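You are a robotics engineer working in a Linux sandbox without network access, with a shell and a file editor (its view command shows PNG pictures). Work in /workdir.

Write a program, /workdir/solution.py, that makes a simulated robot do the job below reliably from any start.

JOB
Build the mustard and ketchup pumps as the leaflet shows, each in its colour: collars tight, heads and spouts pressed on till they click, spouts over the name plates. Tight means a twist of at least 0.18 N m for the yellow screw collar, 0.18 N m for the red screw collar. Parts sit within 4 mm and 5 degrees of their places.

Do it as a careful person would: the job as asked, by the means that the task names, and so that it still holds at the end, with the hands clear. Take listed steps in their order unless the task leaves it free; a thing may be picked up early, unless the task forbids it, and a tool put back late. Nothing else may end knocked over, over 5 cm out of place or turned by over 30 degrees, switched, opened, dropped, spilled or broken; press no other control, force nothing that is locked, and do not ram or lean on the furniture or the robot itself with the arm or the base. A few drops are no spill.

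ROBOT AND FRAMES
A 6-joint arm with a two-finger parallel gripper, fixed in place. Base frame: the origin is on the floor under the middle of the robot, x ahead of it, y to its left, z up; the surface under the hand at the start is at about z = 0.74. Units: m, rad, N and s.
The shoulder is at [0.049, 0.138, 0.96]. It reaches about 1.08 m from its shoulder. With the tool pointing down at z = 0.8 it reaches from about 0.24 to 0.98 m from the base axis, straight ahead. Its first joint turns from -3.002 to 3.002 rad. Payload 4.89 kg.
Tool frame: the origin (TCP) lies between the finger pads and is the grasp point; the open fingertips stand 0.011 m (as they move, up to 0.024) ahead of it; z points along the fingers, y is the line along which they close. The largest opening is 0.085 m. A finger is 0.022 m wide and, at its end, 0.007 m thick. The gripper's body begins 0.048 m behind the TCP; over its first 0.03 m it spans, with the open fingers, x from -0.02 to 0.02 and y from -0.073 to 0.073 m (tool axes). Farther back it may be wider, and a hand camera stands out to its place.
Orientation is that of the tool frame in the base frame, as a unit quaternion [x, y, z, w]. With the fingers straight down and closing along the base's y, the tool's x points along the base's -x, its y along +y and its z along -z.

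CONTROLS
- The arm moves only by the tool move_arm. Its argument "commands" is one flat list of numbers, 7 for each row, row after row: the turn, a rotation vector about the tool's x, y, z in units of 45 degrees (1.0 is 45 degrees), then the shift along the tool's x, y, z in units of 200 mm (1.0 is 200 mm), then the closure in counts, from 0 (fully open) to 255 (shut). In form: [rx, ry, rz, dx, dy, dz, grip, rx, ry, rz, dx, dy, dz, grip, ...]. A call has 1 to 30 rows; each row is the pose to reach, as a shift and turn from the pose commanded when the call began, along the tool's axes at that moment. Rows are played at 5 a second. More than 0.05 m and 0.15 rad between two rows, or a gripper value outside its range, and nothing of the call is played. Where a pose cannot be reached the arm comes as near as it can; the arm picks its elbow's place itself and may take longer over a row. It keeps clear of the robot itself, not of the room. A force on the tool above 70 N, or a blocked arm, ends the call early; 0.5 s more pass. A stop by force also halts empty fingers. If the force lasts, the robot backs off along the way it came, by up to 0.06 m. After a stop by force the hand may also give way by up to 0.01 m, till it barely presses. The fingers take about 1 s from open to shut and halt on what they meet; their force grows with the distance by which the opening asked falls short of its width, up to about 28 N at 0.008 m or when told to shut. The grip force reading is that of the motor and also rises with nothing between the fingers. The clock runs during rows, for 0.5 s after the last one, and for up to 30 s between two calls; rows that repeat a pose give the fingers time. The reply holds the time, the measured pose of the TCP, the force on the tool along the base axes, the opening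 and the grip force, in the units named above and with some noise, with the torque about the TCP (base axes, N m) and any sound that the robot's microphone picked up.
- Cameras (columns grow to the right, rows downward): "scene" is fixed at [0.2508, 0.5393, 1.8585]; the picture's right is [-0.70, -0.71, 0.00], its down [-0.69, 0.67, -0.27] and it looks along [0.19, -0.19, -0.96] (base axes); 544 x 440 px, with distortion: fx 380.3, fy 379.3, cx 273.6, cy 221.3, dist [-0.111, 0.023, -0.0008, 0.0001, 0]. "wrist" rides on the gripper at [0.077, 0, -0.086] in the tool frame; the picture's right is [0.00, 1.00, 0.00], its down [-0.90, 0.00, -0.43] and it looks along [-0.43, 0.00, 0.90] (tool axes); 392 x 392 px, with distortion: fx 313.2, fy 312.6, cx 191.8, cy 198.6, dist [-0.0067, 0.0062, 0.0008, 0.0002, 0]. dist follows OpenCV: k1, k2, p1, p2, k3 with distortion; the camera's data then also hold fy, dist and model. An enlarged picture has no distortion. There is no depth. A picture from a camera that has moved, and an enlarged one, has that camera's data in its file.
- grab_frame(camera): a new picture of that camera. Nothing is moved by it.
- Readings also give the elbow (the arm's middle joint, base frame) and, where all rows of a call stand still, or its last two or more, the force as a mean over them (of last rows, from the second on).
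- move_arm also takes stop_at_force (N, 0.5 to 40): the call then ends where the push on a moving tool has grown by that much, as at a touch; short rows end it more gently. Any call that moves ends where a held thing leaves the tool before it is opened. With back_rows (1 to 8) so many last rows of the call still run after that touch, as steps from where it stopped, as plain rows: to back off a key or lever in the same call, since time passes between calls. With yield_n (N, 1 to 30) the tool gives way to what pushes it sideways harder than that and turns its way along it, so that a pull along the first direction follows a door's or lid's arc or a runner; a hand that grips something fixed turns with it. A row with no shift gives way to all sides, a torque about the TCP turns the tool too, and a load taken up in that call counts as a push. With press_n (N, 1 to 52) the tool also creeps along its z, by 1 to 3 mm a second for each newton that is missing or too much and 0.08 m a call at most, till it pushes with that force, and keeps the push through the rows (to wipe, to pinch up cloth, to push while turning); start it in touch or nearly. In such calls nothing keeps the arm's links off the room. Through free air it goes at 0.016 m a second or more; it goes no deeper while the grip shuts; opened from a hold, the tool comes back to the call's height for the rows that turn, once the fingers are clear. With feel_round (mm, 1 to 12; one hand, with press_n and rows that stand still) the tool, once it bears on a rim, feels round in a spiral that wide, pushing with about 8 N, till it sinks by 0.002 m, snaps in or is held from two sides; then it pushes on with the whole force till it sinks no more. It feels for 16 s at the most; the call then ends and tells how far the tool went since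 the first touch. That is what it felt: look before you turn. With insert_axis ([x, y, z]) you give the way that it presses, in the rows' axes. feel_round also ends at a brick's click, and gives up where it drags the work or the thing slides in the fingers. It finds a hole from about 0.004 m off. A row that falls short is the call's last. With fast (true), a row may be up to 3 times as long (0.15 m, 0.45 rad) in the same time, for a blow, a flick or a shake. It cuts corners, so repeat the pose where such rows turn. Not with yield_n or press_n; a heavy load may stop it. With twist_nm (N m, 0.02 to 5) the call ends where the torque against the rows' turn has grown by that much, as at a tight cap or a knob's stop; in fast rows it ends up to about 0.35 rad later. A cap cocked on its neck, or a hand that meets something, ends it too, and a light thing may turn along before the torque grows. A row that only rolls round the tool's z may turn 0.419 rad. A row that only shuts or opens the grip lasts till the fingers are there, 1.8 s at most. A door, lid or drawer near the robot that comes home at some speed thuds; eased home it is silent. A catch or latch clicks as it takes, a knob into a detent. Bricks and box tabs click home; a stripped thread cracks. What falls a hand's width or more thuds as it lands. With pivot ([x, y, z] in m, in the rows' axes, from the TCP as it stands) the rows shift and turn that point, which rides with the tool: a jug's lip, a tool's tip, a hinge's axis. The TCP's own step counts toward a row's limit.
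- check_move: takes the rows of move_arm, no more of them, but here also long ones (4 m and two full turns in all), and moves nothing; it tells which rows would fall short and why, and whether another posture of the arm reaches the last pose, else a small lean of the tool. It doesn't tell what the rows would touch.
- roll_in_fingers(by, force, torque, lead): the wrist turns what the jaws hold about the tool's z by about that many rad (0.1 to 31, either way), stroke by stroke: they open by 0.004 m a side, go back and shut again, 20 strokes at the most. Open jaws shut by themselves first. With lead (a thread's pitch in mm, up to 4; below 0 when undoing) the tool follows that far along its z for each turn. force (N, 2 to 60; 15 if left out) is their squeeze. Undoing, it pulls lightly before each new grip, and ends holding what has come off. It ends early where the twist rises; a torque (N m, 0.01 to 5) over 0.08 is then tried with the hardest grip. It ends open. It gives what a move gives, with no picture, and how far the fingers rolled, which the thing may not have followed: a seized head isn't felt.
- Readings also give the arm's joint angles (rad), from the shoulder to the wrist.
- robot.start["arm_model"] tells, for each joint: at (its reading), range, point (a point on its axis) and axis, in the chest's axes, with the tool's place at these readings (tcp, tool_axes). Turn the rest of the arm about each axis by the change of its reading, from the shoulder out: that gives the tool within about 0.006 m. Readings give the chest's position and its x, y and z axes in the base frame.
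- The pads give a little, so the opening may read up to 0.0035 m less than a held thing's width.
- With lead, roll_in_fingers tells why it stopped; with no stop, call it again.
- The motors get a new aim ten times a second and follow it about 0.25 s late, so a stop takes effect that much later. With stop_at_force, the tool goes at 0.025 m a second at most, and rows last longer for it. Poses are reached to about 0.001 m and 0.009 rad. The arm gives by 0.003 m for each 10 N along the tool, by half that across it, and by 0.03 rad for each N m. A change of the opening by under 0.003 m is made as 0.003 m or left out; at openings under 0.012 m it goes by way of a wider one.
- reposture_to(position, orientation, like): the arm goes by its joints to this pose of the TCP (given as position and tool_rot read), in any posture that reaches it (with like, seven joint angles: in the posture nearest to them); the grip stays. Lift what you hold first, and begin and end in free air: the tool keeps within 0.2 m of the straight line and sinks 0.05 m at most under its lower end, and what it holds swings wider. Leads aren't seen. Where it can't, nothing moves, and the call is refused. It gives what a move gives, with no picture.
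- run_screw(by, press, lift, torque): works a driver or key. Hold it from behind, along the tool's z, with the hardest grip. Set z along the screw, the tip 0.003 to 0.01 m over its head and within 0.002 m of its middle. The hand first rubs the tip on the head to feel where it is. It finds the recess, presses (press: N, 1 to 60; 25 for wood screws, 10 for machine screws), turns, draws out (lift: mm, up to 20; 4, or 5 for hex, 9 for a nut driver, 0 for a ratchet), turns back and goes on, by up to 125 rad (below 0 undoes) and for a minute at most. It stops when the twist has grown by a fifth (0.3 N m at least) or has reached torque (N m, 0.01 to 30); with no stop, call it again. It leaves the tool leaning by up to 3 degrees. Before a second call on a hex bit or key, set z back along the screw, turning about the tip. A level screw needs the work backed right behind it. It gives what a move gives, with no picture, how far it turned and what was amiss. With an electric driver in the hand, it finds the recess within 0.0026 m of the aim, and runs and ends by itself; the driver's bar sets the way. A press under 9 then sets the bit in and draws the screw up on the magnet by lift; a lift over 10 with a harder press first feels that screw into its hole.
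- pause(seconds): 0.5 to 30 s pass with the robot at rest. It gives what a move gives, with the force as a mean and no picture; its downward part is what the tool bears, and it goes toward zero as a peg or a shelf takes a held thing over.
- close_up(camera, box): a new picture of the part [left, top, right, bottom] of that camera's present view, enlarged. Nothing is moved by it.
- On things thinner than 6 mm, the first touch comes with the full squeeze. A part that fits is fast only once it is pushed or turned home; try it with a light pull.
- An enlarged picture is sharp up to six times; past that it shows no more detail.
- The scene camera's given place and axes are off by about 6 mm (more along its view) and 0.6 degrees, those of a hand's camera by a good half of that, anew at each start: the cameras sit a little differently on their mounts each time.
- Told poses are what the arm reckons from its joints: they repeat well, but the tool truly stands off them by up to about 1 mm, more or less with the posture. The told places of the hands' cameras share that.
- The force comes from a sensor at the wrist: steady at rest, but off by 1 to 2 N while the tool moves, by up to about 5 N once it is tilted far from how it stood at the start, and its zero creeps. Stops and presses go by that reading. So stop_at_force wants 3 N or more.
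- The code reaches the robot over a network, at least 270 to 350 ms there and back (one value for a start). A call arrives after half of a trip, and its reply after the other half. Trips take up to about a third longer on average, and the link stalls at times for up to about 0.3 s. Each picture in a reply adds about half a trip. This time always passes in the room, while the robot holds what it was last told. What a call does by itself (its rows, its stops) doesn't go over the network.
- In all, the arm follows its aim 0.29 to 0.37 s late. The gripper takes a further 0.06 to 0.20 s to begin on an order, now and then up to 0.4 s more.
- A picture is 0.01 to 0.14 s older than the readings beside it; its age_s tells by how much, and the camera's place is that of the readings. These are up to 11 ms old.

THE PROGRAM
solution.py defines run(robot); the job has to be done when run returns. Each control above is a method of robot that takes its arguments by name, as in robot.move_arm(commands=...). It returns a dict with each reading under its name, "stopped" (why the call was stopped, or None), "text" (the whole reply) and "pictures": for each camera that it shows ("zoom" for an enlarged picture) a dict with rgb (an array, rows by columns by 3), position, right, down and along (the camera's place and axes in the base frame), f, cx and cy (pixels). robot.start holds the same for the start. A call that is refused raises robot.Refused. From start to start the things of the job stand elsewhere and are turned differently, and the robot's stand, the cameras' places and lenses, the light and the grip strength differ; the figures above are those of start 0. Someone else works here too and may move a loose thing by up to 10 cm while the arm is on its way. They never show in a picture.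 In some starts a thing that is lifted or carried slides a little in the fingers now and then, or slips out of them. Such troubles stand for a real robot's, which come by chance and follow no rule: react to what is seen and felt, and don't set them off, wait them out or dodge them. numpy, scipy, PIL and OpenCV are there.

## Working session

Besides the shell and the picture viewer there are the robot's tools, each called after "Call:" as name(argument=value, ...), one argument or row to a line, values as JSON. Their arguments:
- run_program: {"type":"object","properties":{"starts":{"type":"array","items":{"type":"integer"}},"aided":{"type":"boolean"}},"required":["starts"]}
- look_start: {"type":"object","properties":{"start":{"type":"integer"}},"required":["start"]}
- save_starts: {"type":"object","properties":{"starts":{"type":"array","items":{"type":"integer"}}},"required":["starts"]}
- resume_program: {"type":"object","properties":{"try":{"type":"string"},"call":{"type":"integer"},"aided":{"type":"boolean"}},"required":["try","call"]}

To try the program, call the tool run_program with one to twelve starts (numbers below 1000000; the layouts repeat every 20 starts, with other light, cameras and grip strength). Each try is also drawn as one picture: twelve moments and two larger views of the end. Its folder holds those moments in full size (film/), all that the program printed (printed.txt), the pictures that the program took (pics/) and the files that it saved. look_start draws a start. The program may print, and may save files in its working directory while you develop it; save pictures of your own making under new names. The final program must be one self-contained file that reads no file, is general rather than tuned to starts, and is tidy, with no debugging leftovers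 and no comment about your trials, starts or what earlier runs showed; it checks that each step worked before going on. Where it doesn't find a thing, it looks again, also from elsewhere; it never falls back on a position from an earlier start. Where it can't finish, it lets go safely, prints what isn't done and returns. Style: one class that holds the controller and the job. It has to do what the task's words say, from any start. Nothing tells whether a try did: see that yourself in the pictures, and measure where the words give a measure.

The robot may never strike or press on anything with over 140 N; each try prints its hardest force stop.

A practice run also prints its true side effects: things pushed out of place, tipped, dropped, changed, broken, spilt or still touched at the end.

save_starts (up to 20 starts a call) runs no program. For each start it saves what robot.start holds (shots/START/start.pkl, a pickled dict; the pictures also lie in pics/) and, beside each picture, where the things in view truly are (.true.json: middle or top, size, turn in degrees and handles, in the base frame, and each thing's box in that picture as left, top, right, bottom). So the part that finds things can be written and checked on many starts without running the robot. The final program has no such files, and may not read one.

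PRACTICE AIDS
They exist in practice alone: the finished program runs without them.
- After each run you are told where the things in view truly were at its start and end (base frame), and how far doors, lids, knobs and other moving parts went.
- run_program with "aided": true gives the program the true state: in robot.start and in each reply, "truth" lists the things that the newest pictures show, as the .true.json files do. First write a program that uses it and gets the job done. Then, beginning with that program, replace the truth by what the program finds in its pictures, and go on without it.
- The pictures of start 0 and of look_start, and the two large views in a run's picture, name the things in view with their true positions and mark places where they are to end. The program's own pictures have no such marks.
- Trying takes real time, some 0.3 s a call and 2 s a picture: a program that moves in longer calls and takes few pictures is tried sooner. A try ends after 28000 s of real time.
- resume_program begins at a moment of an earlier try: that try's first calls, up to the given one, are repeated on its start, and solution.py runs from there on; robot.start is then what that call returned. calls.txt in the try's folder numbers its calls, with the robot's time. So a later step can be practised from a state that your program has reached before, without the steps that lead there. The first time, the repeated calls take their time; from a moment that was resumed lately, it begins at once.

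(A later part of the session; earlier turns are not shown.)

```bash
cd /workdir && cat ex10.py; cat src/z_dev.py
```

```text
class Ex(Dev):
    """practice experiment: lays each part down in an awkward way first"""
    def lay(s, part, incline):
        holds = s.holds_for(part)
        options = [(hold, pose(turn=angle * DEG * hold.tool[:3, 1])) for hold in holds for angle in {incline, -incline} if abs(hold.tool[2, 1]) < 0.5]
        options = [(hold.cost + (tilt / (30 * DEG)) ** 2, hold, turn) for hold, turn in options if (tilt := angle_between((turn @ hold.tool)[:3, 2], -UP)) < STEEPEST]
        for _, hold, turn in sorted(options, key=lambda option: option[0])[:60]:
            if (place := s.free_place(part, hold, turn)) is not None:
                s.log('NOTE lay', part.kind, incline); s.pick(part, hold); s.measure_hold(s.photo(part)); s.set_down(place); part.lost = True; return
        s.log('NOTE cannot lay')
    def release(s):
        if s.part.kind == 'collar' and s.part.pose[2, 2] < .5:
            a = s.photo(); s.held = None; s.set_grip(s.hold.width + 14 * MM); b = s.photo(); s.move(backed(s.tool, .08)); c = s.photo(); s.log('NOTE release views', a.id, b.id, c.id, [[t['tilt'] for t in s.pics[v.id]['truth'] if t['name'].startswith(s.only + ' screw')] for v in (a, b, c)])
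        else: super().release()
    def move(s, goal, force=None):
        if force == 26:
            for f in (10, 12, 14, 16, 18, 20, 23, 26):
                r = super().move(goal, f)
                if s.clicked: s.log('NOTE snap at', f); break
            return r
        return super().move(goal, force)
    def do_step(s, kind, colour):
        if colour != s.only: return
        part = s.part = max([t for t in s.others(*s.built()) if t.kind == kind and t.colour in (None, colour)], key=lambda t: t.pose[1, 3])
        try:
            if kind == 'well':
                s.set_grip(0); opts = []
                for side in (1, -1):
                    for yaw in (0, np.pi):
                        T = part.pose @ pose((side * .05, 0, .082 + .024)) @ yawed(yaw) @ DOWNWARD; land = carried(part.pose, np.array([[-side * x, y, .02] for x in (.06, .09, .12) for y in (-.04, 0, .04)]))
                        opts.append((min(distance_from(t, land).min() for t in s.others(part)) - (s.clearance(T[None], 0)[0] < .004) - .01 * abs(arm_at(T[None]).roll[0]), side, T))
                _, side, T = max(opts, key=lambda o: o[0]); s.travel(lifted(T, .05)); s.move(T); s.move(pose(-side * .075 * part.pose[:3, 0]) @ T); s.move(lifted(s.tool, .1)); part.lost = True; s.set_grip(WIDEST)
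            if kind in ('barrel', 'plunger', 'spout'): s.lay(part, 50)
            if kind in ('collar', 'head'):
                s.lay(part, 90); s.search(part)
                if part.pose[2, 2] > -.9: s.lay(part, 170)
            if part.lost: s.search(part)
        except RuntimeError: s.log('TROUBLE in set-up', traceback.format_exc()[-300:]); s.recover(); part.lost and s.search(part)
        super().do_step(kind, colour)
        if kind == 'spout':
            h = s.holds_for(part)[0]; s.set_grip(h.width + h.spare); T = part.pose @ h.tool; s.travel(backed(T, .06)); s.photo(); s.log('NOTE before twist', s.err(part)); s.move(T, force=8); s.set_grip(0)
            r = s.play(np.array([part.pose @ yawed(a * DEG) @ h.tool for a in range(1, 9)])); s.log('NOTE twist', r['wrist_torque']); s.set_grip(h.width + 14 * MM); s.move(backed(s.tool, .08)); s.photo(); s.log('NOTE after twist', s.err(part))
def run(robot):
    d = Ex(robot); d.only = COLOURS[int(robot.start['pictures']['scene']['rgb'].sum()) % 2]
    try: d.run()
    except Exception: d.log(traceback.format_exc()); print(traceback.format_exc()[-600:])
    finally: d.log('END'); pickle.dump(dict(pics=d.pics, rec=d.rec), open('rec.pkl', 'wb'))


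# ======== development logger (not part of the final program)
import pickle, time, traceback, os
np.set_printoptions(precision=2, suppress=True, linewidth=200)
def _vec(M): return np.r_[M[:3, 3] * 1000, turn_of(M) / DEG]
def _tpose(t):
    T = pose((t['centre'][0], t['centre'][1], t['foot_top_z'][0]), (0, 0, t['yaw'] * DEG))
    return T @ pose((0, 0.024, 0)) if 'spout' in t['name'] else T
class _Spy:
    def __init__(s, robot, log): s.r = robot; s.start = robot.start; s.Refused = robot.Refused; s.n = 0; s.t = 0; s.truth = robot.start.get('truth', []); s.log = log; s.seen = {}
    def __getattr__(s, name):
        def call(**kw):
            s.n += 1; r = getattr(s.r, name)(**kw); s.t = r.get('t', s.t); s.last = r
            if r.get('truth'):
                s.truth = r['truth']
                for t in s.truth: s.seen[(t['name'], round(t['centre'][0], 2), round(t['centre'][1], 2))] = t
            if name == 'roll_in_fingers': s.log('   roll', r['text'].replace('\n', ' | ')[-900:])
            elif r.get('stopped') or r.get('heard') or 'out of reach' in r.get('text', ''):
                s.log('   reply', name, 'stopped:', (r.get('stopped') or '')[:60], 'heard:', r.get('heard'), 'F', r.get('contact_force'), 'p', r.get('position'), 'w', r.get('grip_width'), [l for l in r['text'].split('\n') if 'out of reach' in l] or '')
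            return r
        return call
class Dev(PumpBuilder):
    def __init__(s, robot):
        s.f = open('log.txt', 'w'); s.t0 = time.time(); s.rec = []; s.pics = []; s.quiet = 0
        super().__init__(_Spy(robot, s.log))
    def log(s, *a): print(f'[{s.robot.n} {s.robot.t:.0f}s {time.time() - s.t0:.0f}r]', *a, file=s.f, flush=True)
    def view_from(s, p):
        v = super().view_from(p); v.id = len(s.pics)
        s.pics.append(dict(pic={**p, 'rgb': cv2.imencode('.png', p['rgb'])[1]}, tool=s.tool, opening=s.opening, truth=s.robot.truth, call=s.robot.n)); return v
    def err(s, t, L=None):
        L = [u for u in (L or s.robot.truth) if u['name'].endswith(t.kind) and (t.colour is None or u['name'].startswith(t.colour))]
        if not L: return ''
        c = s.middle(t); u = min(L, key=lambda u: np.linalg.norm(u['centre'] - c)); p = np.degrees(SHAPES[t.kind].period) or 1e-6
        return f"truth_err {(c - u['centre']) * 1000} yaw {(np.degrees(yaw_of(t.pose)) - u['yaw'] + p / 2) % p - p / 2:.1f} tilt {angle_between(t.pose[:3, 2], UP) / DEG:.1f}/{u['tilt']}"
    def fit(s, t, views, spread, pivot=None, *kw):
        b = t.pose.copy(); m = super().fit(t, views, spread, pivot, *kw)
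        if not s.quiet:
            ax = np.eye(3) if pivot is None else pivot[:3, :3]; o = b[:3, 3] if pivot is None else pivot[:3, 3]; D = t.pose @ inverse(b)
            s.log(f'  fit {t.kind} v{views[0].id} m={m:.2f} paint={s.paint_match(t, views):.2f}', 'hand' if t is s.held else '', 'd', (carried(D, o[None])[0] - o) @ ax * 1000, turn_of(D) @ ax / DEG, s.err(t), _vec(s.mount_error) if kw else '')
            s.rec.append(dict(kind=t.kind, colour=t.colour, before=b, after=t.pose.copy(), views=[v.id for v in views], spread=spread, pivot=pivot, match=m, mount=s.mount_error.copy(), white=s.white, things=[(o.kind, o.colour, o.pose.copy()) for o in s.others(t)]))
        return m
    def quietly(s, f, *a, **kw):
        s.quiet += 1
        try: return f(*a, **kw)
        finally: s.quiet -= 1
    def desc(s, t):
        return f"{t.merit:.2f}/{getattr(t, 'match', 0):.2f} at {(s.middle(t) * 1000).round().astype(int).tolist()} inc {angle_between(t.pose[:3, 2], UP) / DEG:.0f}"
    def find(s, kind, colour, views, *a):
        r = s.quietly(super().find, kind, colour, views, *a)
        s.log(' detect', kind, colour, len(views), r and f'[{r[0].merit:.2f}] ' + '; '.join(s.desc(t) for t in r[:3]) + ' ' + s.err(r[0], list(s.robot.seen.values()))); return r
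    def weigh(s, guesses, views, spread):
        n = len(guesses); r = s.quietly(super().weigh, guesses, views, spread)
        s.log(' weigh', n, guesses and guesses[0].kind, views and f'v{views[0].id}', '; '.join(s.desc(t) for t in r[:4]), r and s.err(r[0], list(s.robot.seen.values()))); return r
    def search_at(s, part, place):
        n = len(s.pics); s.rec.append(dict(kind=part.kind, colour=part.colour, search=place, before=part.pose.copy(), views=[n], match=0, mount=s.mount_error.copy(), white=s.white, table=s.table, things=[(o.kind, o.colour, o.pose.copy()) for o in s.others()])); rec = s.rec[-1]
        r = super().search_at(part, place); rec['after'] = part.pose.copy(); rec['views'] = list(range(n, len(s.pics))) or [n]
        s.log('NOTE search_at', part.kind, place.round(2), r, s.desc(part), s.err(part)); return r
    def calibrate(s, stand): super().calibrate(stand); s.log(' white', s.white)
    def shift(s, part): s.log('NOTE shift', part.kind); super().shift(part)
    def advance(s, *a):
        try: return super().advance(*a)
        except Exception: s.log('TROUBLE', traceback.format_exc().strip().split('\n')[-1]); raise
    def do_step(s, kind, colour): s.log('STEP', kind, colour); super().do_step(kind, colour)
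    def pick(s, part, h):
        T = part.pose @ h.tool
        s.log(f' hold cost {h.cost:.2f} centre', h.centre * 1000, f'tilt {angle_between(T[:3, 2], -UP) / DEG:.0f} roll {arm_at(T[None]).roll[0]:.2f} at', T[:3, 3].round(3).tolist()); super().pick(part, h)
    def set_down(s, place): s.log(' set_down', place[:3, 3]); super().set_down(place)
    def insert(s, colour, offset):
        p = s.held; r = super().insert(colour, offset); s.log(' insert', r, np.array(offset) * 1000, f'dz {(p.pose[2, 3] - STEPS[p.kind].seat) * 1000:.1f} w {s.opening * 1000:.1f}'); return r
def run(robot):
    d = Dev(robot)
    try: d.run()
    except Exception: d.log(traceback.format_exc()); print(traceback.format_exc()[-600:])
    finally: d.log('END'); pickle.dump(dict(pics=d.pics, rec=d.rec), open('rec.pkl', 'wb'))
```

```bash
cd /workdir && for s in 10 11; do echo "=== $s"; grep -E "NOTE|TROUBLE|hold cost|insert|STEP|set_down|out of reach" runs/027_start$s/log.txt | cut -c1-170; done
```

```text
=== 10
[94 235s 404r] NOTE search_at well [0.55 0.36 0.79] True 0.40/0.00 at [490, 377, 788] inc 0 truth_err [-1.17 -1.01  0.57] yaw 0.1 tilt 0.1/0
[94 235s 404r] STEP well yellow
[94 235s 406r]  hold cost 0.89 centre [ 0.  0. 85.] tilt 0 roll -0.74 at [0.49, 0.377, 0.834]
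[114 276s 470r]  insert True [0 0] dz 0.3 w 55.9
[118 280s 476r] STEP plate yellow
[118 280s 479r]  hold cost 0.10 centre [ 0.  0. 13.] tilt 0 roll -0.64 at [0.501, 0.507, 0.768]
[139 320s 534r]  insert True [0 0] dz 0.5 w 58.0
[143 324s 551r] NOTE lay barrel 50
[143 324s 551r]  hold cost 0.87 centre [  0.    0.  113.5] tilt 25 roll 0.52 at [0.44, 0.203, 0.871]
[155 349s 589r]  set_down [0.29 0.46 0.75]
[208 476s 770r] NOTE search_at barrel [0.34 0.46 0.78] False 0.14/0.00 at [340, 459, 781] inc 50 truth_err [10.2   1.45 26.58] yaw -0.0 tilt 50.3/88
[267 623s 947r] NOTE search_at barrel [0.36 0.51 0.76] True 0.14/0.00 at [329, 457, 754] inc 88 truth_err [-1.09 -0.9  -0.04] yaw 0.0 tilt 87.7/88
[267 623s 947r] STEP barrel yellow
[267 623s 950r]  hold cost 2.33 centre [  0.    0.  113.5] tilt 43 roll 0.42 at [0.396, 0.456, 0.77]
[287 669s 996r]  insert True [0 0] dz 0.9 w 31.7
[291 673s 1014r] NOTE lay plunger 50
[291 673s 1014r]  hold cost 1.63 centre [  0.   0. 138.] tilt 25 roll 0.30 at [0.713, 0.424, 0.894]
[303 703s 1050r]  set_down [0.29 0.43 0.75]
[328 771s 1166r] NOTE search_at plunger [0.34 0.46 0.79] True 226.88/0.66 at [342, 461, 748] inc 90 truth_err [-1.44 -1.47 -0.9 ] yaw 0.0 tilt 90.0/90
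[328 771s 1166r] STEP plunger yellow
[328 771s 1168r]  hold cost 3.78 centre [  0.   0. 130.] tilt 40 roll 0.15 at [0.405, 0.496, 0.769]
[347 816s 1241r]  insert True [0 0] dz -1.7 w 9.6
[351 821s 1255r] NOTE lay collar 90
[351 821s 1255r]  hold cost 2.35 centre [ 0.  0. 13.] tilt 40 roll 0.48 at [0.423, 0.305, 0.768]
[364 845s 1283r]  set_down [0.42 0.33 0.76]
[374 861s 1305r] NOTE release views 92 93 94 [[90], [90], [90]]
[393 912s 1379r] NOTE search_at collar [0.42 0.34 0.76] True 0.36/0.00 at [427, 338, 762] inc 90 truth_err [-1.42 -1.57  0.73] yaw -0.0 tilt 90.0/90
[393 912s 1379r] NOTE lay collar 170
[393 912s 1379r]  hold cost 2.51 centre [ 0.  0. 13.] tilt 40 roll -1.45 at [0.428, 0.33, 0.773]
[406 938s 1399r]  set_down [0.42 0.34 0.77]
[416 954s 1417r] NOTE release views 104 105 106 [[173], [180], [180]]
[435 1004s 1476r] NOTE search_at collar [0.42 0.34 0.76] True 0.36/0.00 at [421, 336, 752] inc 180 truth_err [-0.8  -1.71  0.01] yaw -0.0 tilt 180.0/180
[435 1004s 1476r] STEP collar yellow
[435 1004s 1480r] NOTE shift collar
[435 1004s 1502r]  hold cost 5.23 centre [0. 0. 7.] tilt 60 roll -0.46 at [0.421, 0.347, 0.763]
[448 1054s 1539r]  set_down [0.41 0.34 0.76]
[459 1072s 1564r] NOTE release views 116 117 118 [[71], [180], [180]]
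[478 1117s 1631r] NOTE search_at collar [0.42 0.34 0.76] True 0.36/0.00 at [463, 335, 752] inc 180 truth_err [-1.47 -1.22  0.02] yaw 0.0 tilt 179.9/180
[478 1117s 1636r] NOTE shift collar
[478 1117s 1657r]  hold cost 5.23 centre [0. 0. 7.] tilt 60 roll -0.49 at [0.463, 0.346, 0.763]
[491 1169s 1717r]  set_down [0.41 0.34 0.76]
[502 1187s 1752r] NOTE release views 128 129 130 [[71], [180], [180]]
[521 1238s 1840r] NOTE search_at collar [0.42 0.34 0.76] True 0.36/0.00 at [462, 340, 752] inc 180 truth_err [-1.45 -1.52  0.04] yaw -0.0 tilt 179.9/180
[521 1238s 1845r] NOTE shift collar
[521 1238s 1867r]  hold cost 5.23 centre [0. 0. 7.] tilt 60 roll -0.38 at [0.464, 0.351, 0.764]
[534 1288s 1936r]  set_down [0.46 0.37 0.76]
[545 1305s 1968r] NOTE release views 140 141 142 [[71], [180], [180]]
[564 1356s 2056r] NOTE search_at collar [0.46 0.38 0.76] True 0.36/0.00 at [455, 430, 752] inc 180 truth_err [-1.38 -1.12  0.04] yaw -0.0 tilt 179.9/180
[564 1356s 2060r] NOTE shift collar
[564 1356s 2082r]  hold cost 5.24 centre [0. 0. 7.] tilt 60 roll -0.22 at [0.459, 0.44, 0.764]
[578 1408s 2135r]  set_down [0.46 0.41 0.76]
[589 1425s 2161r] NOTE release views 152 153 154 [[71], [90], [90]]
[608 1471s 2225r] NOTE search_at collar [0.46 0.42 0.76] True 0.36/0.00 at [456, 425, 762] inc 90 truth_err [-1.03 -1.16 -0.26] yaw -0.0 tilt 90.1/90
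[608 1471s 2226r]  hold cost 2.43 centre [ 0.  0. 13.] tilt 40 roll -0.61 at [0.459, 0.435, 0.773]
[627 1511s 2272r]  insert True [0 0] dz 0.1 w 43.9
[641 1593s 2398r] NOTE lay head 90
[641 1593s 2398r]  hold cost 2.27 centre [ 0.  0. 18.] tilt 40 roll -0.28 at [0.493, 0.599, 0.773]
[654 1618s 2419r]  set_down [0.49 0.59 0.76]
[655 1621s 2423r] TROUBLE in set-up ns)
[675 1667s 2509r] NOTE search_at head [0.5 0.6 0.8] True 0.41/0.00 at [403, 654, 753] inc 180 truth_err [-0.39 -1.04  0.02] yaw -0.0 tilt 179.9/180
[675 1667s 2509r] STEP head yellow
[675 1667s 2515r] NOTE shift head
[675 1667s 2547r]  hold cost 4.75 centre [0. 0. 9.] tilt 55 roll 0.65 at [0.413, 0.651, 0.764]
[689 1721s 2607r]  set_down [0.42 0.61 0.76]
[713 1778s 2711r] NOTE search_at head [0.42 0.62 0.76] True 0.41/0.00 at [423, 613, 755] inc 62 truth_err [-0.62 -0.8  -0.68] yaw 0.0 tilt 62.1/63
[713 1778s 2713r]  hold cost 1.35 centre [ 0.  0. 18.] tilt 27 roll -0.43 at [0.426, 0.626, 0.775]
[736 1821s 2788r] NOTE snap at 12
[737 1822s 2791r]  insert True [0 0] dz -0.6 w 34.3
[741 1826s 2800r] NOTE lay spout 50
[741 1826s 2800r]  hold cost 1.66 centre [ 0.  0. 41.] tilt 24 roll -2.12 at [0.734, 0.499, 0.805]
[754 1852s 2834r]  set_down [0.53 0.5  0.74]
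[779 1925s 2957r] NOTE search_at spout [0.54 0.54 0.75] True 137.02/0.70 at [535, 540, 746] inc 90 truth_err [-1.93 -3.62 -0.62] yaw -1.6 tilt 90.1/90
[779 1925s 2957r] STEP spout yellow
[779 1925s 2958r] NOTE shift spout
[779 1925s 2958r]  hold cost 2.05 centre [ 0.  0. 35.] tilt 6 roll 0.06 at [0.545, 0.522, 0.771]
[792 1950s 2975r]  set_down [0.46 0.48 0.75]
[816 2020s 3085r] NOTE search_at spout [0.5  0.5  0.75] True 137.02/0.70 at [500, 498, 746] inc 90 truth_err [-3.42 -2.59 -0.56] yaw -2.4 tilt 90.2/90
[816 2020s 3086r] NOTE shift spout
[816 2020s 3088r]  hold cost 2.09 centre [ 0.  0. 35.] tilt 6 roll 0.67 at [0.497, 0.478, 0.771]
[829 2047s 3109r]  set_down [0.42 0.45 0.75]
[853 2117s 3206r] NOTE search_at spout [0.46 0.46 0.75] True 137.02/0.70 at [458, 459, 746] inc 90 truth_err [-3.83 -2.12 -0.61] yaw 0.5 tilt 89.9/90
[853 2117s 3208r] NOTE shift spout
[853 2117s 3209r]  hold cost 2.13 centre [ 0.  0. 35.] tilt 6 roll 0.92 at [0.45, 0.44, 0.771]
[866 2145s 3227r]  set_down [0.46 0.48 0.75]
[891 2223s 3337r] NOTE search_at spout [0.42 0.46 0.75] True 137.02/0.70 at [419, 458, 746] inc 90 truth_err [ 1.36 -0.79 -0.65] yaw 1.1 tilt 89.9/90
[891 2223s 3339r] NOTE shift spout
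[891 2223s 3340r]  hold cost 2.11 centre [ 0.  0. 35.] tilt 6 roll 0.68 at [0.422, 0.478, 0.774]
[904 2251s 3376r]  set_down [0.5  0.52 0.75]
[928 2320s 3530r] NOTE search_at spout [0.46 0.5  0.75] True 137.02/0.70 at [460, 499, 746] inc 90 truth_err [ 0.59 -0.7  -0.57] yaw -0.9 tilt 90.1/90
[928 2320s 3531r] NOTE shift spout
[928 2320s 3532r]  hold cost 2.09 centre [ 0.  0. 35.] tilt 6 roll 0.68 at [0.462, 0.52, 0.771]
[941 2347s 3569r]  set_down [0.54 0.55 0.75]
[965 2417s 3721r] NOTE search_at spout [0.5  0.54 0.75] True 137.02/0.70 at [500, 539, 746] inc 90 truth_err [ 0.94 -1.38 -0.56] yaw -2.1 tilt 90.2/90
[965 2417s 3723r] NOTE shift spout
[965 2417s 3725r]  hold cost 2.12 centre [ 0.  0. 35.] tilt 6 roll 0.94 at [0.507, 0.558, 0.771]
[979 2446s 3763r]  set_down [0.58 0.56 0.75]
[1003 2516s 3895r] NOTE search_at spout [0.54 0.54 0.75] True 137.02/0.70 at [540, 539, 746] inc 90 truth_err [ 1.12 -0.28 -0.65] yaw 0.0 tilt 89.9/90
[1003 2516s 3897r] NOTE shift spout
[1003 2516s 3898r]  hold cost 2.10 centre [ 0.  0. 35.] tilt 6 roll 0.64 at [0.542, 0.559, 0.774]
[1016 2544s 3926r]  set_down [0.5  0.52 0.75]
[1041 2622s 4075r] NOTE search_at spout [0.54 0.54 0.75] True 137.02/0.70 at [538, 538, 746] inc 90 truth_err [-3.49 -2.73 -0.59] yaw -1.0 tilt 90.0/90
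[1041 2622s 4077r] NOTE shift spout
[1041 2622s 4078r]  hold cost 2.09 centre [ 0.  0. 35.] tilt 6 roll 0.66 at [0.535, 0.518, 0.771]
[1054 2650s 4103r]  set_down [0.46 0.48 0.75]
=== 11
[93 232s 402r] NOTE search_at well [0.59 0.33 0.79] True 0.41/0.00 at [580, 397, 788] inc 0 truth_err [-1.42  0.97  0.54] yaw -0.0 tilt 0.0/0
[93 232s 402r] STEP well red
[93 232s 404r]  hold cost 0.92 centre [ 0.  0. 85.] tilt 0 roll 0.26 at [0.58, 0.397, 0.834]
[112 274s 472r]  insert True [0 0] dz -0.1 w 56.0
[116 279s 478r] STEP plate red
[116 279s 480r]  hold cost 0.23 centre [ 0.  0. 13.] tilt 0 roll 1.60 at [0.544, 0.137, 0.768]
[136 315s 529r]  insert True [0 0] dz -0.3 w 58.0
[140 319s 545r] NOTE lay barrel 50
[140 319s 545r]  hold cost 0.81 centre [  0.    0.  113.5] tilt 25 roll -0.12 at [0.884, 0.257, 0.871]
[152 342s 579r]  set_down [0.46 0.36 0.75]
[177 410s 691r] NOTE search_at barrel [0.5  0.38 0.78] True 0.12/0.00 at [485, 380, 754] inc 88 truth_err [-0.17  1.6  -0.09] yaw -0.0 tilt 87.6/88
[177 410s 691r] STEP barrel red
[177 410s 692r]  hold cost 1.81 centre [  0.    0.  113.5] tilt 38 roll -0.04 at [0.54, 0.415, 0.771]
[197 451s 757r]  insert True [0 0] dz 0.3 w 31.9
[201 455s 773r] NOTE lay plunger 50
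[201 455s 773r]  hold cost 1.63 centre [  0.   0. 138.] tilt 25 roll 0.10 at [0.861, -0.083, 0.894]
[213 482s 795r]  set_down [ 0.61 -0.27  0.75]
[238 547s 891r] NOTE search_at plunger [ 0.66 -0.3   0.79] True 231.16/0.67 at [662, -300, 748] inc 90 truth_err [-1.23  1.57 -0.91] yaw 0.0 tilt 90.1/90
[238 547s 891r] STEP plunger red
[238 547s 892r]  hold cost 2.26 centre [  0.   0. 130.] tilt 25 roll -0.11 at [0.72, -0.333, 0.773]
[254 581s 931r] TROUBLE RuntimeError: the barrel is not where it was expected
[254 581s 931r]  set_down [ 0.6  -0.26  0.75]
[307 672s 1003r]  hold cost 2.63 centre [  0.   0. 130.] tilt 25 roll -0.11 at [0.721, -0.333, 0.77]
[323 703s 1055r] TROUBLE RuntimeError: the barrel is not where it was expected
[323 703s 1055r]  set_down [ 0.59 -0.26  0.75]
[376 792s 1176r]  hold cost 3.21 centre [  0.   0. 130.] tilt 27 roll -0.11 at [0.72, -0.333, 0.767]
[393 824s 1228r] TROUBLE RuntimeError: the barrel is not where it was expected
[393 824s 1228r]  set_down [ 0.59 -0.26  0.75]
[446 915s 1340r] NOTE shift plunger
[446 915s 1341r]  hold cost 1.57 centre [  0.   0. 130.] tilt 2 roll -0.15 at [0.707, -0.325, 0.768]
[460 941s 1368r]  set_down [ 0.52 -0.26  0.75]
[484 1003s 1444r] NOTE search_at plunger [ 0.58 -0.3   0.75] True 231.16/0.67 at [580, -299, 748] inc 90 truth_err [-1.21  2.05  0.09] yaw -0.0 tilt 90.0/90
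[484 1003s 1446r]  hold cost 3.76 centre [  0.   0. 130.] tilt 40 roll -0.12 at [0.643, -0.335, 0.769]
[505 1051s 1501r]  insert True [0 0] dz 0.1 w 9.5
[509 1055s 1511r] NOTE lay collar 90
[509 1055s 1511r]  hold cost 4.35 centre [ 0.  0. 13.] tilt 35 roll -2.07 at [0.771, -0.034, 0.769]
[522 1082s 1538r]  set_down [ 0.66 -0.29  0.76]
[524 1087s 1546r] TROUBLE in set-up )
[543 1148s 1644r] NOTE search_at collar [ 0.75 -0.12  0.92] True 0.41/0.00 at [744, 32, 752] inc 180 truth_err [-0.78  1.44  0.04] yaw -0.0 tilt 179.9/180
[543 1148s 1644r] STEP collar red
[543 1148s 1647r] NOTE shift collar
[543 1148s 1649r]  hold cost 1.68 centre [ 0.  0. 13.] tilt 10 roll -1.79 at [0.744, 0.029, 0.771]
[556 1180s 1692r]  set_down [0.46 0.22 0.76]
[568 1199s 1727r] NOTE release views 134 135 136 [[180], [180], [180]]
[587 1248s 1808r] NOTE search_at collar [0.46 0.22 0.75] True 0.41/0.00 at [459, 220, 752] inc 180 truth_err [-1.32  1.25  0.04] yaw -0.0 tilt 179.9/180
[587 1248s 1812r] NOTE shift collar
[587 1248s 1833r]  hold cost 5.24 centre [0. 0. 7.] tilt 60 roll -0.45 at [0.462, 0.231, 0.763]
[600 1298s 1906r]  set_down [0.46 0.21 0.76]
[611 1315s 1939r] NOTE release views 146 147 148 [[71], [180], [180]]
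[630 1366s 2027r] NOTE search_at collar [0.46 0.22 0.77] True 0.41/0.00 at [472, 269, 752] inc 180 truth_err [-1.03  1.69  0.  ] yaw 0.0 tilt 180.0/180
[630 1366s 2031r] NOTE shift collar
[630 1366s 2053r]  hold cost 5.24 centre [0. 0. 7.] tilt 60 roll -0.41 at [0.475, 0.279, 0.763]
[643 1417s 2119r]  set_down [0.46 0.29 0.76]
[654 1435s 2140r] NOTE release views 158 159 160 [[72], [180], [180]]
[673 1485s 2205r] NOTE search_at collar [0.46 0.3  0.77] True 0.41/0.00 at [436, 337, 752] inc 180 truth_err [-0.32  1.19  0.05] yaw -0.0 tilt 179.9/180
[673 1485s 2208r] NOTE shift collar
[673 1485s 2221r]  hold cost 5.22 centre [0. 0. 7.] tilt 60 roll -0.47 at [0.436, 0.348, 0.764]
[686 1524s 2256r]  set_down [0.45 0.34 0.76]
[697 1541s 2281r] NOTE release views 170 171 172 [[71], [180], [180]]
[716 1587s 2343r] NOTE search_at collar [0.46 0.34 0.77] True 0.41/0.00 at [503, 351, 752] inc 180 truth_err [-0.42  1.67  0.04] yaw -0.0 tilt 179.9/180
[716 1587s 2345r] NOTE shift collar
[716 1587s 2359r]  hold cost 5.22 centre [0. 0. 7.] tilt 60 roll -0.46 at [0.504, 0.362, 0.764]
[729 1627s 2396r]  set_down [0.5  0.37 0.76]
[740 1644s 2420r] NOTE release views 182 183 184 [[72], [180], [180]]
[759 1692s 2504r] NOTE search_at collar [0.5  0.38 0.77] True 0.41/0.00 at [491, 438, 752] inc 180 truth_err [-0.97  1.1   0.03] yaw -0.0 tilt 179.9/180
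[759 1692s 2508r] NOTE shift collar
[759 1692s 2524r]  hold cost 5.24 centre [0. 0. 7.] tilt 60 roll -0.44 at [0.491, 0.449, 0.763]
[772 1737s 2578r]  set_down [0.5  0.41 0.76]
[783 1754s 2607r] NOTE release views 194 195 196 [[71], [180], [180]]
[802 1800s 2692r] NOTE search_at collar [0.5  0.42 0.77] True 0.41/0.00 at [507, 468, 752] inc 180 truth_err [-1.27  1.06  0.03] yaw 0.0 tilt 179.9/180
[802 1800s 2696r] NOTE shift collar
[802 1800s 2708r]  hold cost 5.23 centre [0. 0. 7.] tilt 60 roll -0.51 at [0.505, 0.479, 0.763]
[815 1841s 2752r]  set_down [0.5  0.45 0.76]
[826 1858s 2785r] NOTE release views 206 207 208 [[71], [180], [180]]
[845 1906s 2853r] NOTE search_at collar [0.5  0.46 0.77] True 0.41/0.00 at [531, 501, 752] inc 180 truth_err [-1.36  1.08  0.02] yaw -0.0 tilt 179.9/180
[845 1906s 2857r] NOTE shift collar
[845 1906s 2868r]  hold cost 5.34 centre [0. 0. 7.] tilt 60 roll 1.12 at [0.536, 0.491, 0.763]
[859 1951s 2900r]  set_down [0.49 0.49 0.76]
[870 1969s 2922r] NOTE release views 218 219 220 [[71], [180], [180]]
```

```bash
cd /workdir && for s in 12 14; do echo "=== $s"; grep -E "NOTE|TROUBLE|hold cost|insert|STEP|set_down|out of reach" runs/027_start$s/log.txt | cut -c1-170 | head -60; done
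```

```text
=== 12
[94 238s 364r] NOTE search_at well [0.41 0.44 0.79] True 0.45/0.00 at [357, 407, 788] inc 0 truth_err [0.71 0.49 0.54] yaw 0.3 tilt 0.0/0
[94 238s 364r] STEP well yellow
[94 238s 366r]  hold cost 0.92 centre [ 0.  0. 85.] tilt 0 roll -1.46 at [0.357, 0.407, 0.834]
[114 280s 439r]  insert True [0 0] dz 0.1 w 56.0
[118 285s 448r] STEP plate yellow
[118 285s 450r]  hold cost 0.13 centre [ 0.  0. 13.] tilt 5 roll -0.64 at [0.602, 0.752, 0.768]
[132 312s 486r] TROUBLE RuntimeError: the plate was lost: it slipped out of the fingers
[158 381s 655r] NOTE search_at plate [0.65 0.6  0.86] True 0.43/0.00 at [639, 636, 754] inc 0 truth_err [ 0.31  0.66 -0.9 ] yaw -0.7 tilt 0.1/0
[158 381s 659r]  hold cost 1.07 centre [ 0. 14. 13.] tilt 10 roll -0.77 at [0.636, 0.619, 0.768]
[177 426s 705r]  insert True [0 0] dz 1.3 w 58.0
[181 430s 712r] NOTE lay barrel 50
[181 430s 712r]  hold cost 0.81 centre [  0.    0.  113.5] tilt 25 roll 0.23 at [0.837, 0.567, 0.871]
[193 451s 738r]  set_down [0.42 0.61 0.75]
[218 523s 841r] NOTE search_at barrel [0.46 0.62 0.78] True 0.23/0.00 at [451, 614, 754] inc 88 truth_err [ 0.98  1.38 -0.11] yaw 0.0 tilt 87.6/88
[218 523s 841r] STEP barrel yellow
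[218 523s 844r]  hold cost 1.10 centre [  0.    0.  113.5] tilt 28 roll 0.41 at [0.512, 0.63, 0.773]
[239 571s 900r]  insert False [0 0] dz 117.4 w 31.5
[247 587s 932r]  insert False [0 0] dz 117.9 w 31.5
[256 604s 953r]  insert False [1.2 0. ] dz 117.5 w 31.5
[265 621s 972r]  insert False [0.  1.2] dz 118.0 w 31.5
[274 638s 996r]  insert False [-1.2  0. ] dz 117.8 w 31.5
[283 655s 1037r]  insert False [-0.  -1.2] dz 117.8 w 31.5
[290 670s 1076r]  insert False [2.2 0. ] dz 117.6 w 31.5
[299 687s 1115r]  insert False [0.  2.2] dz 117.5 w 31.5
[308 704s 1151r]  insert False [-2.2  0. ] dz 118.4 w 31.5
[317 721s 1200r]  insert False [-0.  -2.2] dz 117.9 w 31.5
[317 721s 1200r] TROUBLE RuntimeError: the barrel did not go in
[317 721s 1200r]  set_down [0.39 0.6  0.75]
[323 735s 1228r]    reply move_arm stopped:  heard: None F [-0.1, -0.2, -0.6] p [0.5493, 0.6394, 0.8346] w 0.0465 ['out of reach, approached as far as the arm can: row 2 
[324 736s 1230r]    reply move_arm stopped:  heard: None F [0.4, 0.1, -0.3] p [0.5504, 0.6383, 0.8387] w 0.0465 ['out of reach, approached as far as the arm can: row 1 (r
[325 737s 1232r]    reply move_arm stopped:  heard: None F [0.2, 0.4, -0.7] p [0.5517, 0.6381, 0.842] w 0.0465 ['out of reach, approached as far as the arm can: row 1 (ro
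[326 739s 1233r]    reply move_arm stopped:  heard: None F [0.4, 0.0, -0.7] p [0.553, 0.6377, 0.845] w 0.0465 ['out of reach, approached as far as the arm can: row 1 (row
[327 740s 1235r]    reply move_arm stopped:  heard: None F [0.5, -0.1, -0.6] p [0.5539, 0.6368, 0.8487] w 0.0465 ['out of reach, approached as far as the arm can: row 1 (
[328 741s 1237r]    reply move_arm stopped:  heard: None F [0.4, 0.1, -0.8] p [0.5551, 0.6365, 0.8518] w 0.0465 ['out of reach, approached as far as the arm can: row 1 (r
[329 742s 1239r]    reply move_arm stopped:  heard: None F [0.2, -0.4, -0.4] p [0.5562, 0.6358, 0.855] w 0.0465 ['out of reach, approached as far as the arm can: row 1 (r
=== 14
[92 235s 391r] NOTE search_at well [0.35 0.59 0.79] True 0.47/0.00 at [294, 615, 788] inc 0 truth_err [-1.15 -1.39  0.52] yaw 0.2 tilt 0.0/0
[92 235s 391r] STEP well yellow
[92 235s 393r]  hold cost 0.90 centre [ 0.  0. 85.] tilt 0 roll -0.10 at [0.294, 0.615, 0.834]
[110 276s 461r]  insert True [0 0] dz -0.0 w 56.0
[114 280s 468r] STEP plate yellow
[114 280s 471r]  hold cost 0.10 centre [ 0.  0. 13.] tilt 0 roll 0.62 at [0.46, 0.407, 0.768]
[133 315s 515r]  insert True [0 0] dz 0.9 w 57.9
[137 319s 528r] NOTE lay barrel 50
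[137 319s 528r]  hold cost 0.81 centre [  0.    0.  113.5] tilt 25 roll -0.15 at [0.708, 0.406, 0.871]
[149 344s 570r]  set_down [0.44 0.5  0.75]
[174 418s 678r] NOTE search_at barrel [0.46 0.54 0.78] True 0.25/0.00 at [454, 528, 754] inc 88 truth_err [-0.23 -0.73 -0.08] yaw -0.0 tilt 87.6/88
[174 418s 678r] STEP barrel yellow
[174 418s 679r]  hold cost 1.07 centre [  0.    0.  113.5] tilt 28 roll -0.23 at [0.485, 0.583, 0.773]
[195 463s 744r]  insert False [0 0] dz 118.4 w 32.0
[198 466s 752r] TROUBLE RuntimeError: the plate is not where it was expected
[198 466s 752r]  set_down [0.42 0.48 0.75]
[251 558s 851r]  hold cost 0.89 centre [  0.    0.  113.5] tilt 25 roll -0.24 at [0.488, 0.583, 0.826]
[257 572s 862r] TROUBLE RuntimeError: the barrel is not where it was expected
[277 631s 944r] NOTE search_at barrel [0.46 0.53 0.81] True 0.25/0.00 at [479, 518, 763] inc 79 truth_err [-0.89 -0.41 -0.44] yaw 0.0 tilt 78.7/78
[277 631s 946r]  hold cost 1.48 centre [  0.    0.  113.5] tilt 34 roll -0.50 at [0.488, 0.58, 0.789]
[292 663s 971r] TROUBLE RuntimeError: the plate is not where it was expected
[292 663s 971r]  set_down [0.47 0.46 0.75]
[344 756s 1107r]  hold cost 1.33 centre [  0.    0.  113.5] tilt 32 roll -0.51 at [0.488, 0.58, 0.783]
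[356 779s 1131r] TROUBLE RuntimeError: the fingers did not close on the barrel
[376 840s 1231r] NOTE search_at barrel [0.48 0.52 0.76] True 0.25/0.00 at [480, 498, 754] inc 88 truth_err [-1.55 -0.33 -0.03] yaw 0.0 tilt 87.7/88
[376 840s 1233r]  hold cost 1.80 centre [  0.    0.  113.5] tilt 38 roll -0.54 at [0.484, 0.563, 0.771]
[392 873s 1281r] TROUBLE RuntimeError: the plate is not where it was expected
[392 873s 1281r]  set_down [0.48 0.44 0.75]
[445 966s 1376r]  hold cost 1.69 centre [  0.    0.  113.5] tilt 37 roll -0.55 at [0.484, 0.564, 0.773]
[461 996s 1404r] TROUBLE RuntimeError: the plate is not where it was expected
[461 996s 1404r]  set_down [0.48 0.44 0.75]
[513 1090s 1497r]  hold cost 2.05 centre [  0.    0.  113.5] tilt 38 roll -0.53 at [0.484, 0.565, 0.772]
[528 1121s 1530r] TROUBLE RuntimeError: the plate is not where it was expected
[528 1121s 1530r]  set_down [0.47 0.44 0.75]
[581 1215s 1627r]  hold cost 1.95 centre [  0.    0.  113.5] tilt 37 roll -0.54 at [0.483, 0.564, 0.773]
[596 1246s 1671r] TROUBLE RuntimeError: the plate is not where it was expected
```

```bash
cd /workdir && cat rv.py lg.py ed.py build.sh; sed -n 1,60p plantest.py
```

```text
# replay helper: load a run's record and draw fits
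import pickle,sys
exec(open('/workdir/final.py').read())
from PIL import Image
np.set_printoptions(precision=2,suppress=True,linewidth=200)
class Rec:
    def __init__(s,run):
        s.R=pickle.load(open(f'/workdir/runs/{run}/rec.pkl','rb')); s.b=PumpBuilder(SimpleNamespace(start=pickle.load(open('/workdir/shots/0/start.pkl','rb'))))
    def view(s,i):
        p=s.R['pics'][i]; s.b.tool=p['tool']; s.b.opening=p['opening']; v=s.b.view_from({**p['pic'],'rgb':cv2.imdecode(p['pic']['rgb'],1)}); v.rgb=cv2.imdecode(p['pic']['rgb'],1); return v
    def fitrec(s,i,kind=None):
        r=[r for r in s.R['rec'] if r['views'][0]==i and kind in(None,r['kind'])][0]; b=s.b
        b.mount_error=r['mount']; b.white=r.get('white',b.white); b.table=r.get('table',b.table); b.things=[thing_at(k,c,T) for k,c,T in r['things']]
        t=thing_at(r['kind'],r['colour'],r['after']); b.things.append(t); return r,t
    def draw(s,v,things,size=600,spots=True,crop=True):
        b=s.b; P=np.vstack([b.project(v,carried(t.pose,SHAPES[t.kind].skin)) for t in things]).clip(0,v.rgb.shape[0]-1); c=(P.min(0)+P.max(0))/2; h=(P.max(0)-P.min(0)).max()*.6+5
        if not crop: h=v.rgb.shape[0]/2; c=np.array([h,h])
        k=size/2/h; M=np.array([[k,0,size/2-k*c[0]],[0,k,size/2-k*c[1]]]); im=cv2.warpAffine(v.rgb,M,(size,size),flags=cv2.INTER_CUBIC)
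        def dots(p,col):
            for q in b.project(v,p)@M[:,:2].T+M[:,2]: cv2.circle(im,(int(q[0]),int(q[1])),1,col,-1)
        for t in things:
            p,_=b.contour(t,b.camera_of(v)[:3,3]); dots(p[b.visible(t,v,p)],(255,0,255))
            if spots:
                for ch,p in b.spots(t).items():
                    p=p[b.visible(t,v,p)]
                    if len(p): ok=b.sample(v,v.paint,p)[:,ch]>.5; dots(p[ok],(0,255,0)); dots(p[~ok],(0,0,255))
        return im
def save(ims,name,cols=3):
    ims=ims+[0*ims[0]]*(-len(ims)%cols); Image.fromarray(np.vstack([np.hstack(ims[i:i+cols]) for i in range(0,len(ims),cols)])).save(f'/workdir/v/{name}.png')
import sys,re,glob
# brief view of the logs of a run: troubles, rolls, weak fits, large truth errors
for f in sorted(glob.glob(f'runs/{sys.argv[1]}_start*/log.txt')):
    print('==',f); step=''
    for l in open(f):
        l=l.rstrip()
        if 'STEP' in l: step=l.split('STEP')[1]
        show='TROUBLE' in l or 'END' in l or 'roll t' in l or 'Traceback' in l or 'insert False' in l or 'set_down' in l or 'NOTE' in l or 'thud' in l or 'crack' in l or 'out of reach' in l
        m=re.search(r'fit (\w+) v\d+ m=([\d.]+) paint=([\d.]+)',l)
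        if m and m[1]!='leaflet' and (float(m[2])<0.52 or float(m[3])<0.4): show=True
        e=re.search(r'truth_err \[([^\]]*)\]',l)
        if e and m and m[1]!='leaflet' and max(abs(float(x)) for x in e[1].split())>3.2: show=True
        d=re.search(r'hand d \[([^\]]*)\] \[([^\]]*)\]',l)
        if d and (max(abs(float(x)) for x in d[1].split())>2.5 or max(abs(float(x)) for x in d[2].split())>2): show=True
        m=re.search(r'detect (\w+) \w+ \d+ \[([\d.]*)',l)
        if m and (l.endswith('None') or float(m[2])<0.15): show=True
        if 'roll t' in l: l=l.split('roll t')[0]+' roll '+' | '.join(x for x in l.split(' | ') if re.search('torque|stopped|roll|heard',x) and 'tool_rot' not in x)[-260:]
        if show: print(step,l[:int(sys.argv[2]) if len(sys.argv)>2 else 200])
def sub(f,a,b,n=1):
    s=open(f).read(); assert s.count(a)>=1,(f,a); open(f,'w').write(s.replace(a,b,n))
def between(f,a,z,b):
    """replace from a up to (not including) z"""
    s=open(f).read(); i=s.index(a); j=s.index(z,i+1); open(f,'w').write(s[:i]+b+s[j:])
A,B,C,D,Z='src/a_head.py','src/b_see.py','src/c_move.py','src/d_job.py','src/z_dev.py'
cd /workdir; cat src/a_head.py src/b_see.py src/c_move.py src/d_job.py > final.py
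if [ "$1" = final ]; then cp final.py solution.py; else cat final.py src/z_dev.py > solution.py; fi
python3 -m pyflakes final.py 2>/dev/null; python3 -c "import ast;ast.parse(open('/workdir/solution.py').read())"; wc -l final.py
# offline: plan every step of the 20 layouts from the true places, with a fake robot
import sys,time,pickle,json
exec(open('final.py').read())
from base import ik
np.set_printoptions(precision=2,suppress=True,linewidth=200)
def tpose(t):
    T=pose((t['centre'][0],t['centre'][1],t['foot_top_z'][0]),(0,0,t['yaw']*DEG))
    return T@pose((0,0.024,0)) if 'spout' in t['name'] else T
class Fake(PumpBuilder):
    def play(s,poses,**o):
        assert arm_at(poses).in_reach.all(),'unreachable'
        steps=inverse(np.concatenate([s.tool[None],poses[:-1]]))@poses
        assert np.linalg.norm(turn_of(steps),axis=1).max()<0.15 and np.linalg.norm(steps[:,:3,3],axis=1).max()<0.05 and len(poses)<=30
        s.rows+=len(poses); s.calls+=1
        s.tool=s.aim=poses[-1]; s.opening=s.aperture or s.w
        if s.held: s.held.pose=s.tool@inverse(s.hold.tool)
        return dict(stopped=None)
    def photo(s,*a): return 1
    def confirm(s,*a,**k): return True
    def measure_hold(s,v): pass
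    def pick(s,p,h):
        s.w=h.width; T=p.pose@h.tool
        s.out+=f' {p.kind[:4]}:{angle_between(T[:3,2],-UP)/DEG:.0f}°'+('*' if h.centre[1] else '')+(f'({h.cost:.1f})' if h.cost>3 else ''); super().pick(p,h)
    def tighten(s,c,col): c.pose[2,3]=TIGHT_COLLAR_SEAT; return True
    def shift(s,p): s.out+=' SHIFT-'+p.kind; super().shift(p)
    def move(s,goal,force=None):
        if force and s.held:
            z=STEPS[s.held.kind].seat if (goal@inverse(s.hold.tool))[2,3]>TABLE-.005 else TABLE
            goal=lifted(goal,max(0,z-(goal@inverse(s.hold.tool))[2,3])); s.clicked=True
        return super().move(goal,force)
for S in map(int,sys.argv[1:]):
    d=pickle.load(open(f'shots/{S}/start.pkl','rb')); b=Fake(SimpleNamespace(start=d,Refused=KeyError)); b.rows=b.calls=0; b.out=''; th={}
    for c in ('scene','wrist'):
        for t in json.load(open(f'shots/{S}/pics/000_{c}.true.json'))['things']: th[(t['name'],tuple(t['centre']))]=t
    def add(k,c,T): b.things.append(thing_at(k,c,T)); return b.things[-1]
    for t in th.values():
        k=t['name'].split()[-1]; c=t['name'].split()[0]; c=c if c in COLOURS else None
        if k!='block': add(k,c,tpose(t))
        if k=='plunger': add('block',None,lifted(tpose(t),-0.006))
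    st=[t for t in b.things if t.kind=='stand'][0]
    if not any(t.kind=='leaflet' for t in b.things): add('leaflet',None,pose(({13:.991,1:.893,2:.899,7:1.083,8:1.045,11:1.039,17:.926,19:1.034}.get(S,max(.88,st.pose[0,3]+.27)),st.pose[1,3]-.02,TABLE),(0,0,-np.pi/2)))
    b.table=np.float32([[.28,-.4],[1.1,-.4],[1.1,.8],[.28,.8]])
    for p in b.pumps.values(): p['stand']=st
    t0=time.time(); th=b.things; b.things=[]; b.move(b.raised(b.tool,TABLE+.36)); n=len(b.sweep(0)); b.things=th
    try:
        for k in STEPS:
            for c in COLOURS:
                if any(t.kind==k and t.colour in(None,c) for t in b.things): b.do_step(k,c)
    except Exception as e: b.out+=' FAIL '+repr(e)
    print(S,n,b.calls,b.rows,f'{time.time()-t0:.0f}s',b.out,flush=True)
```

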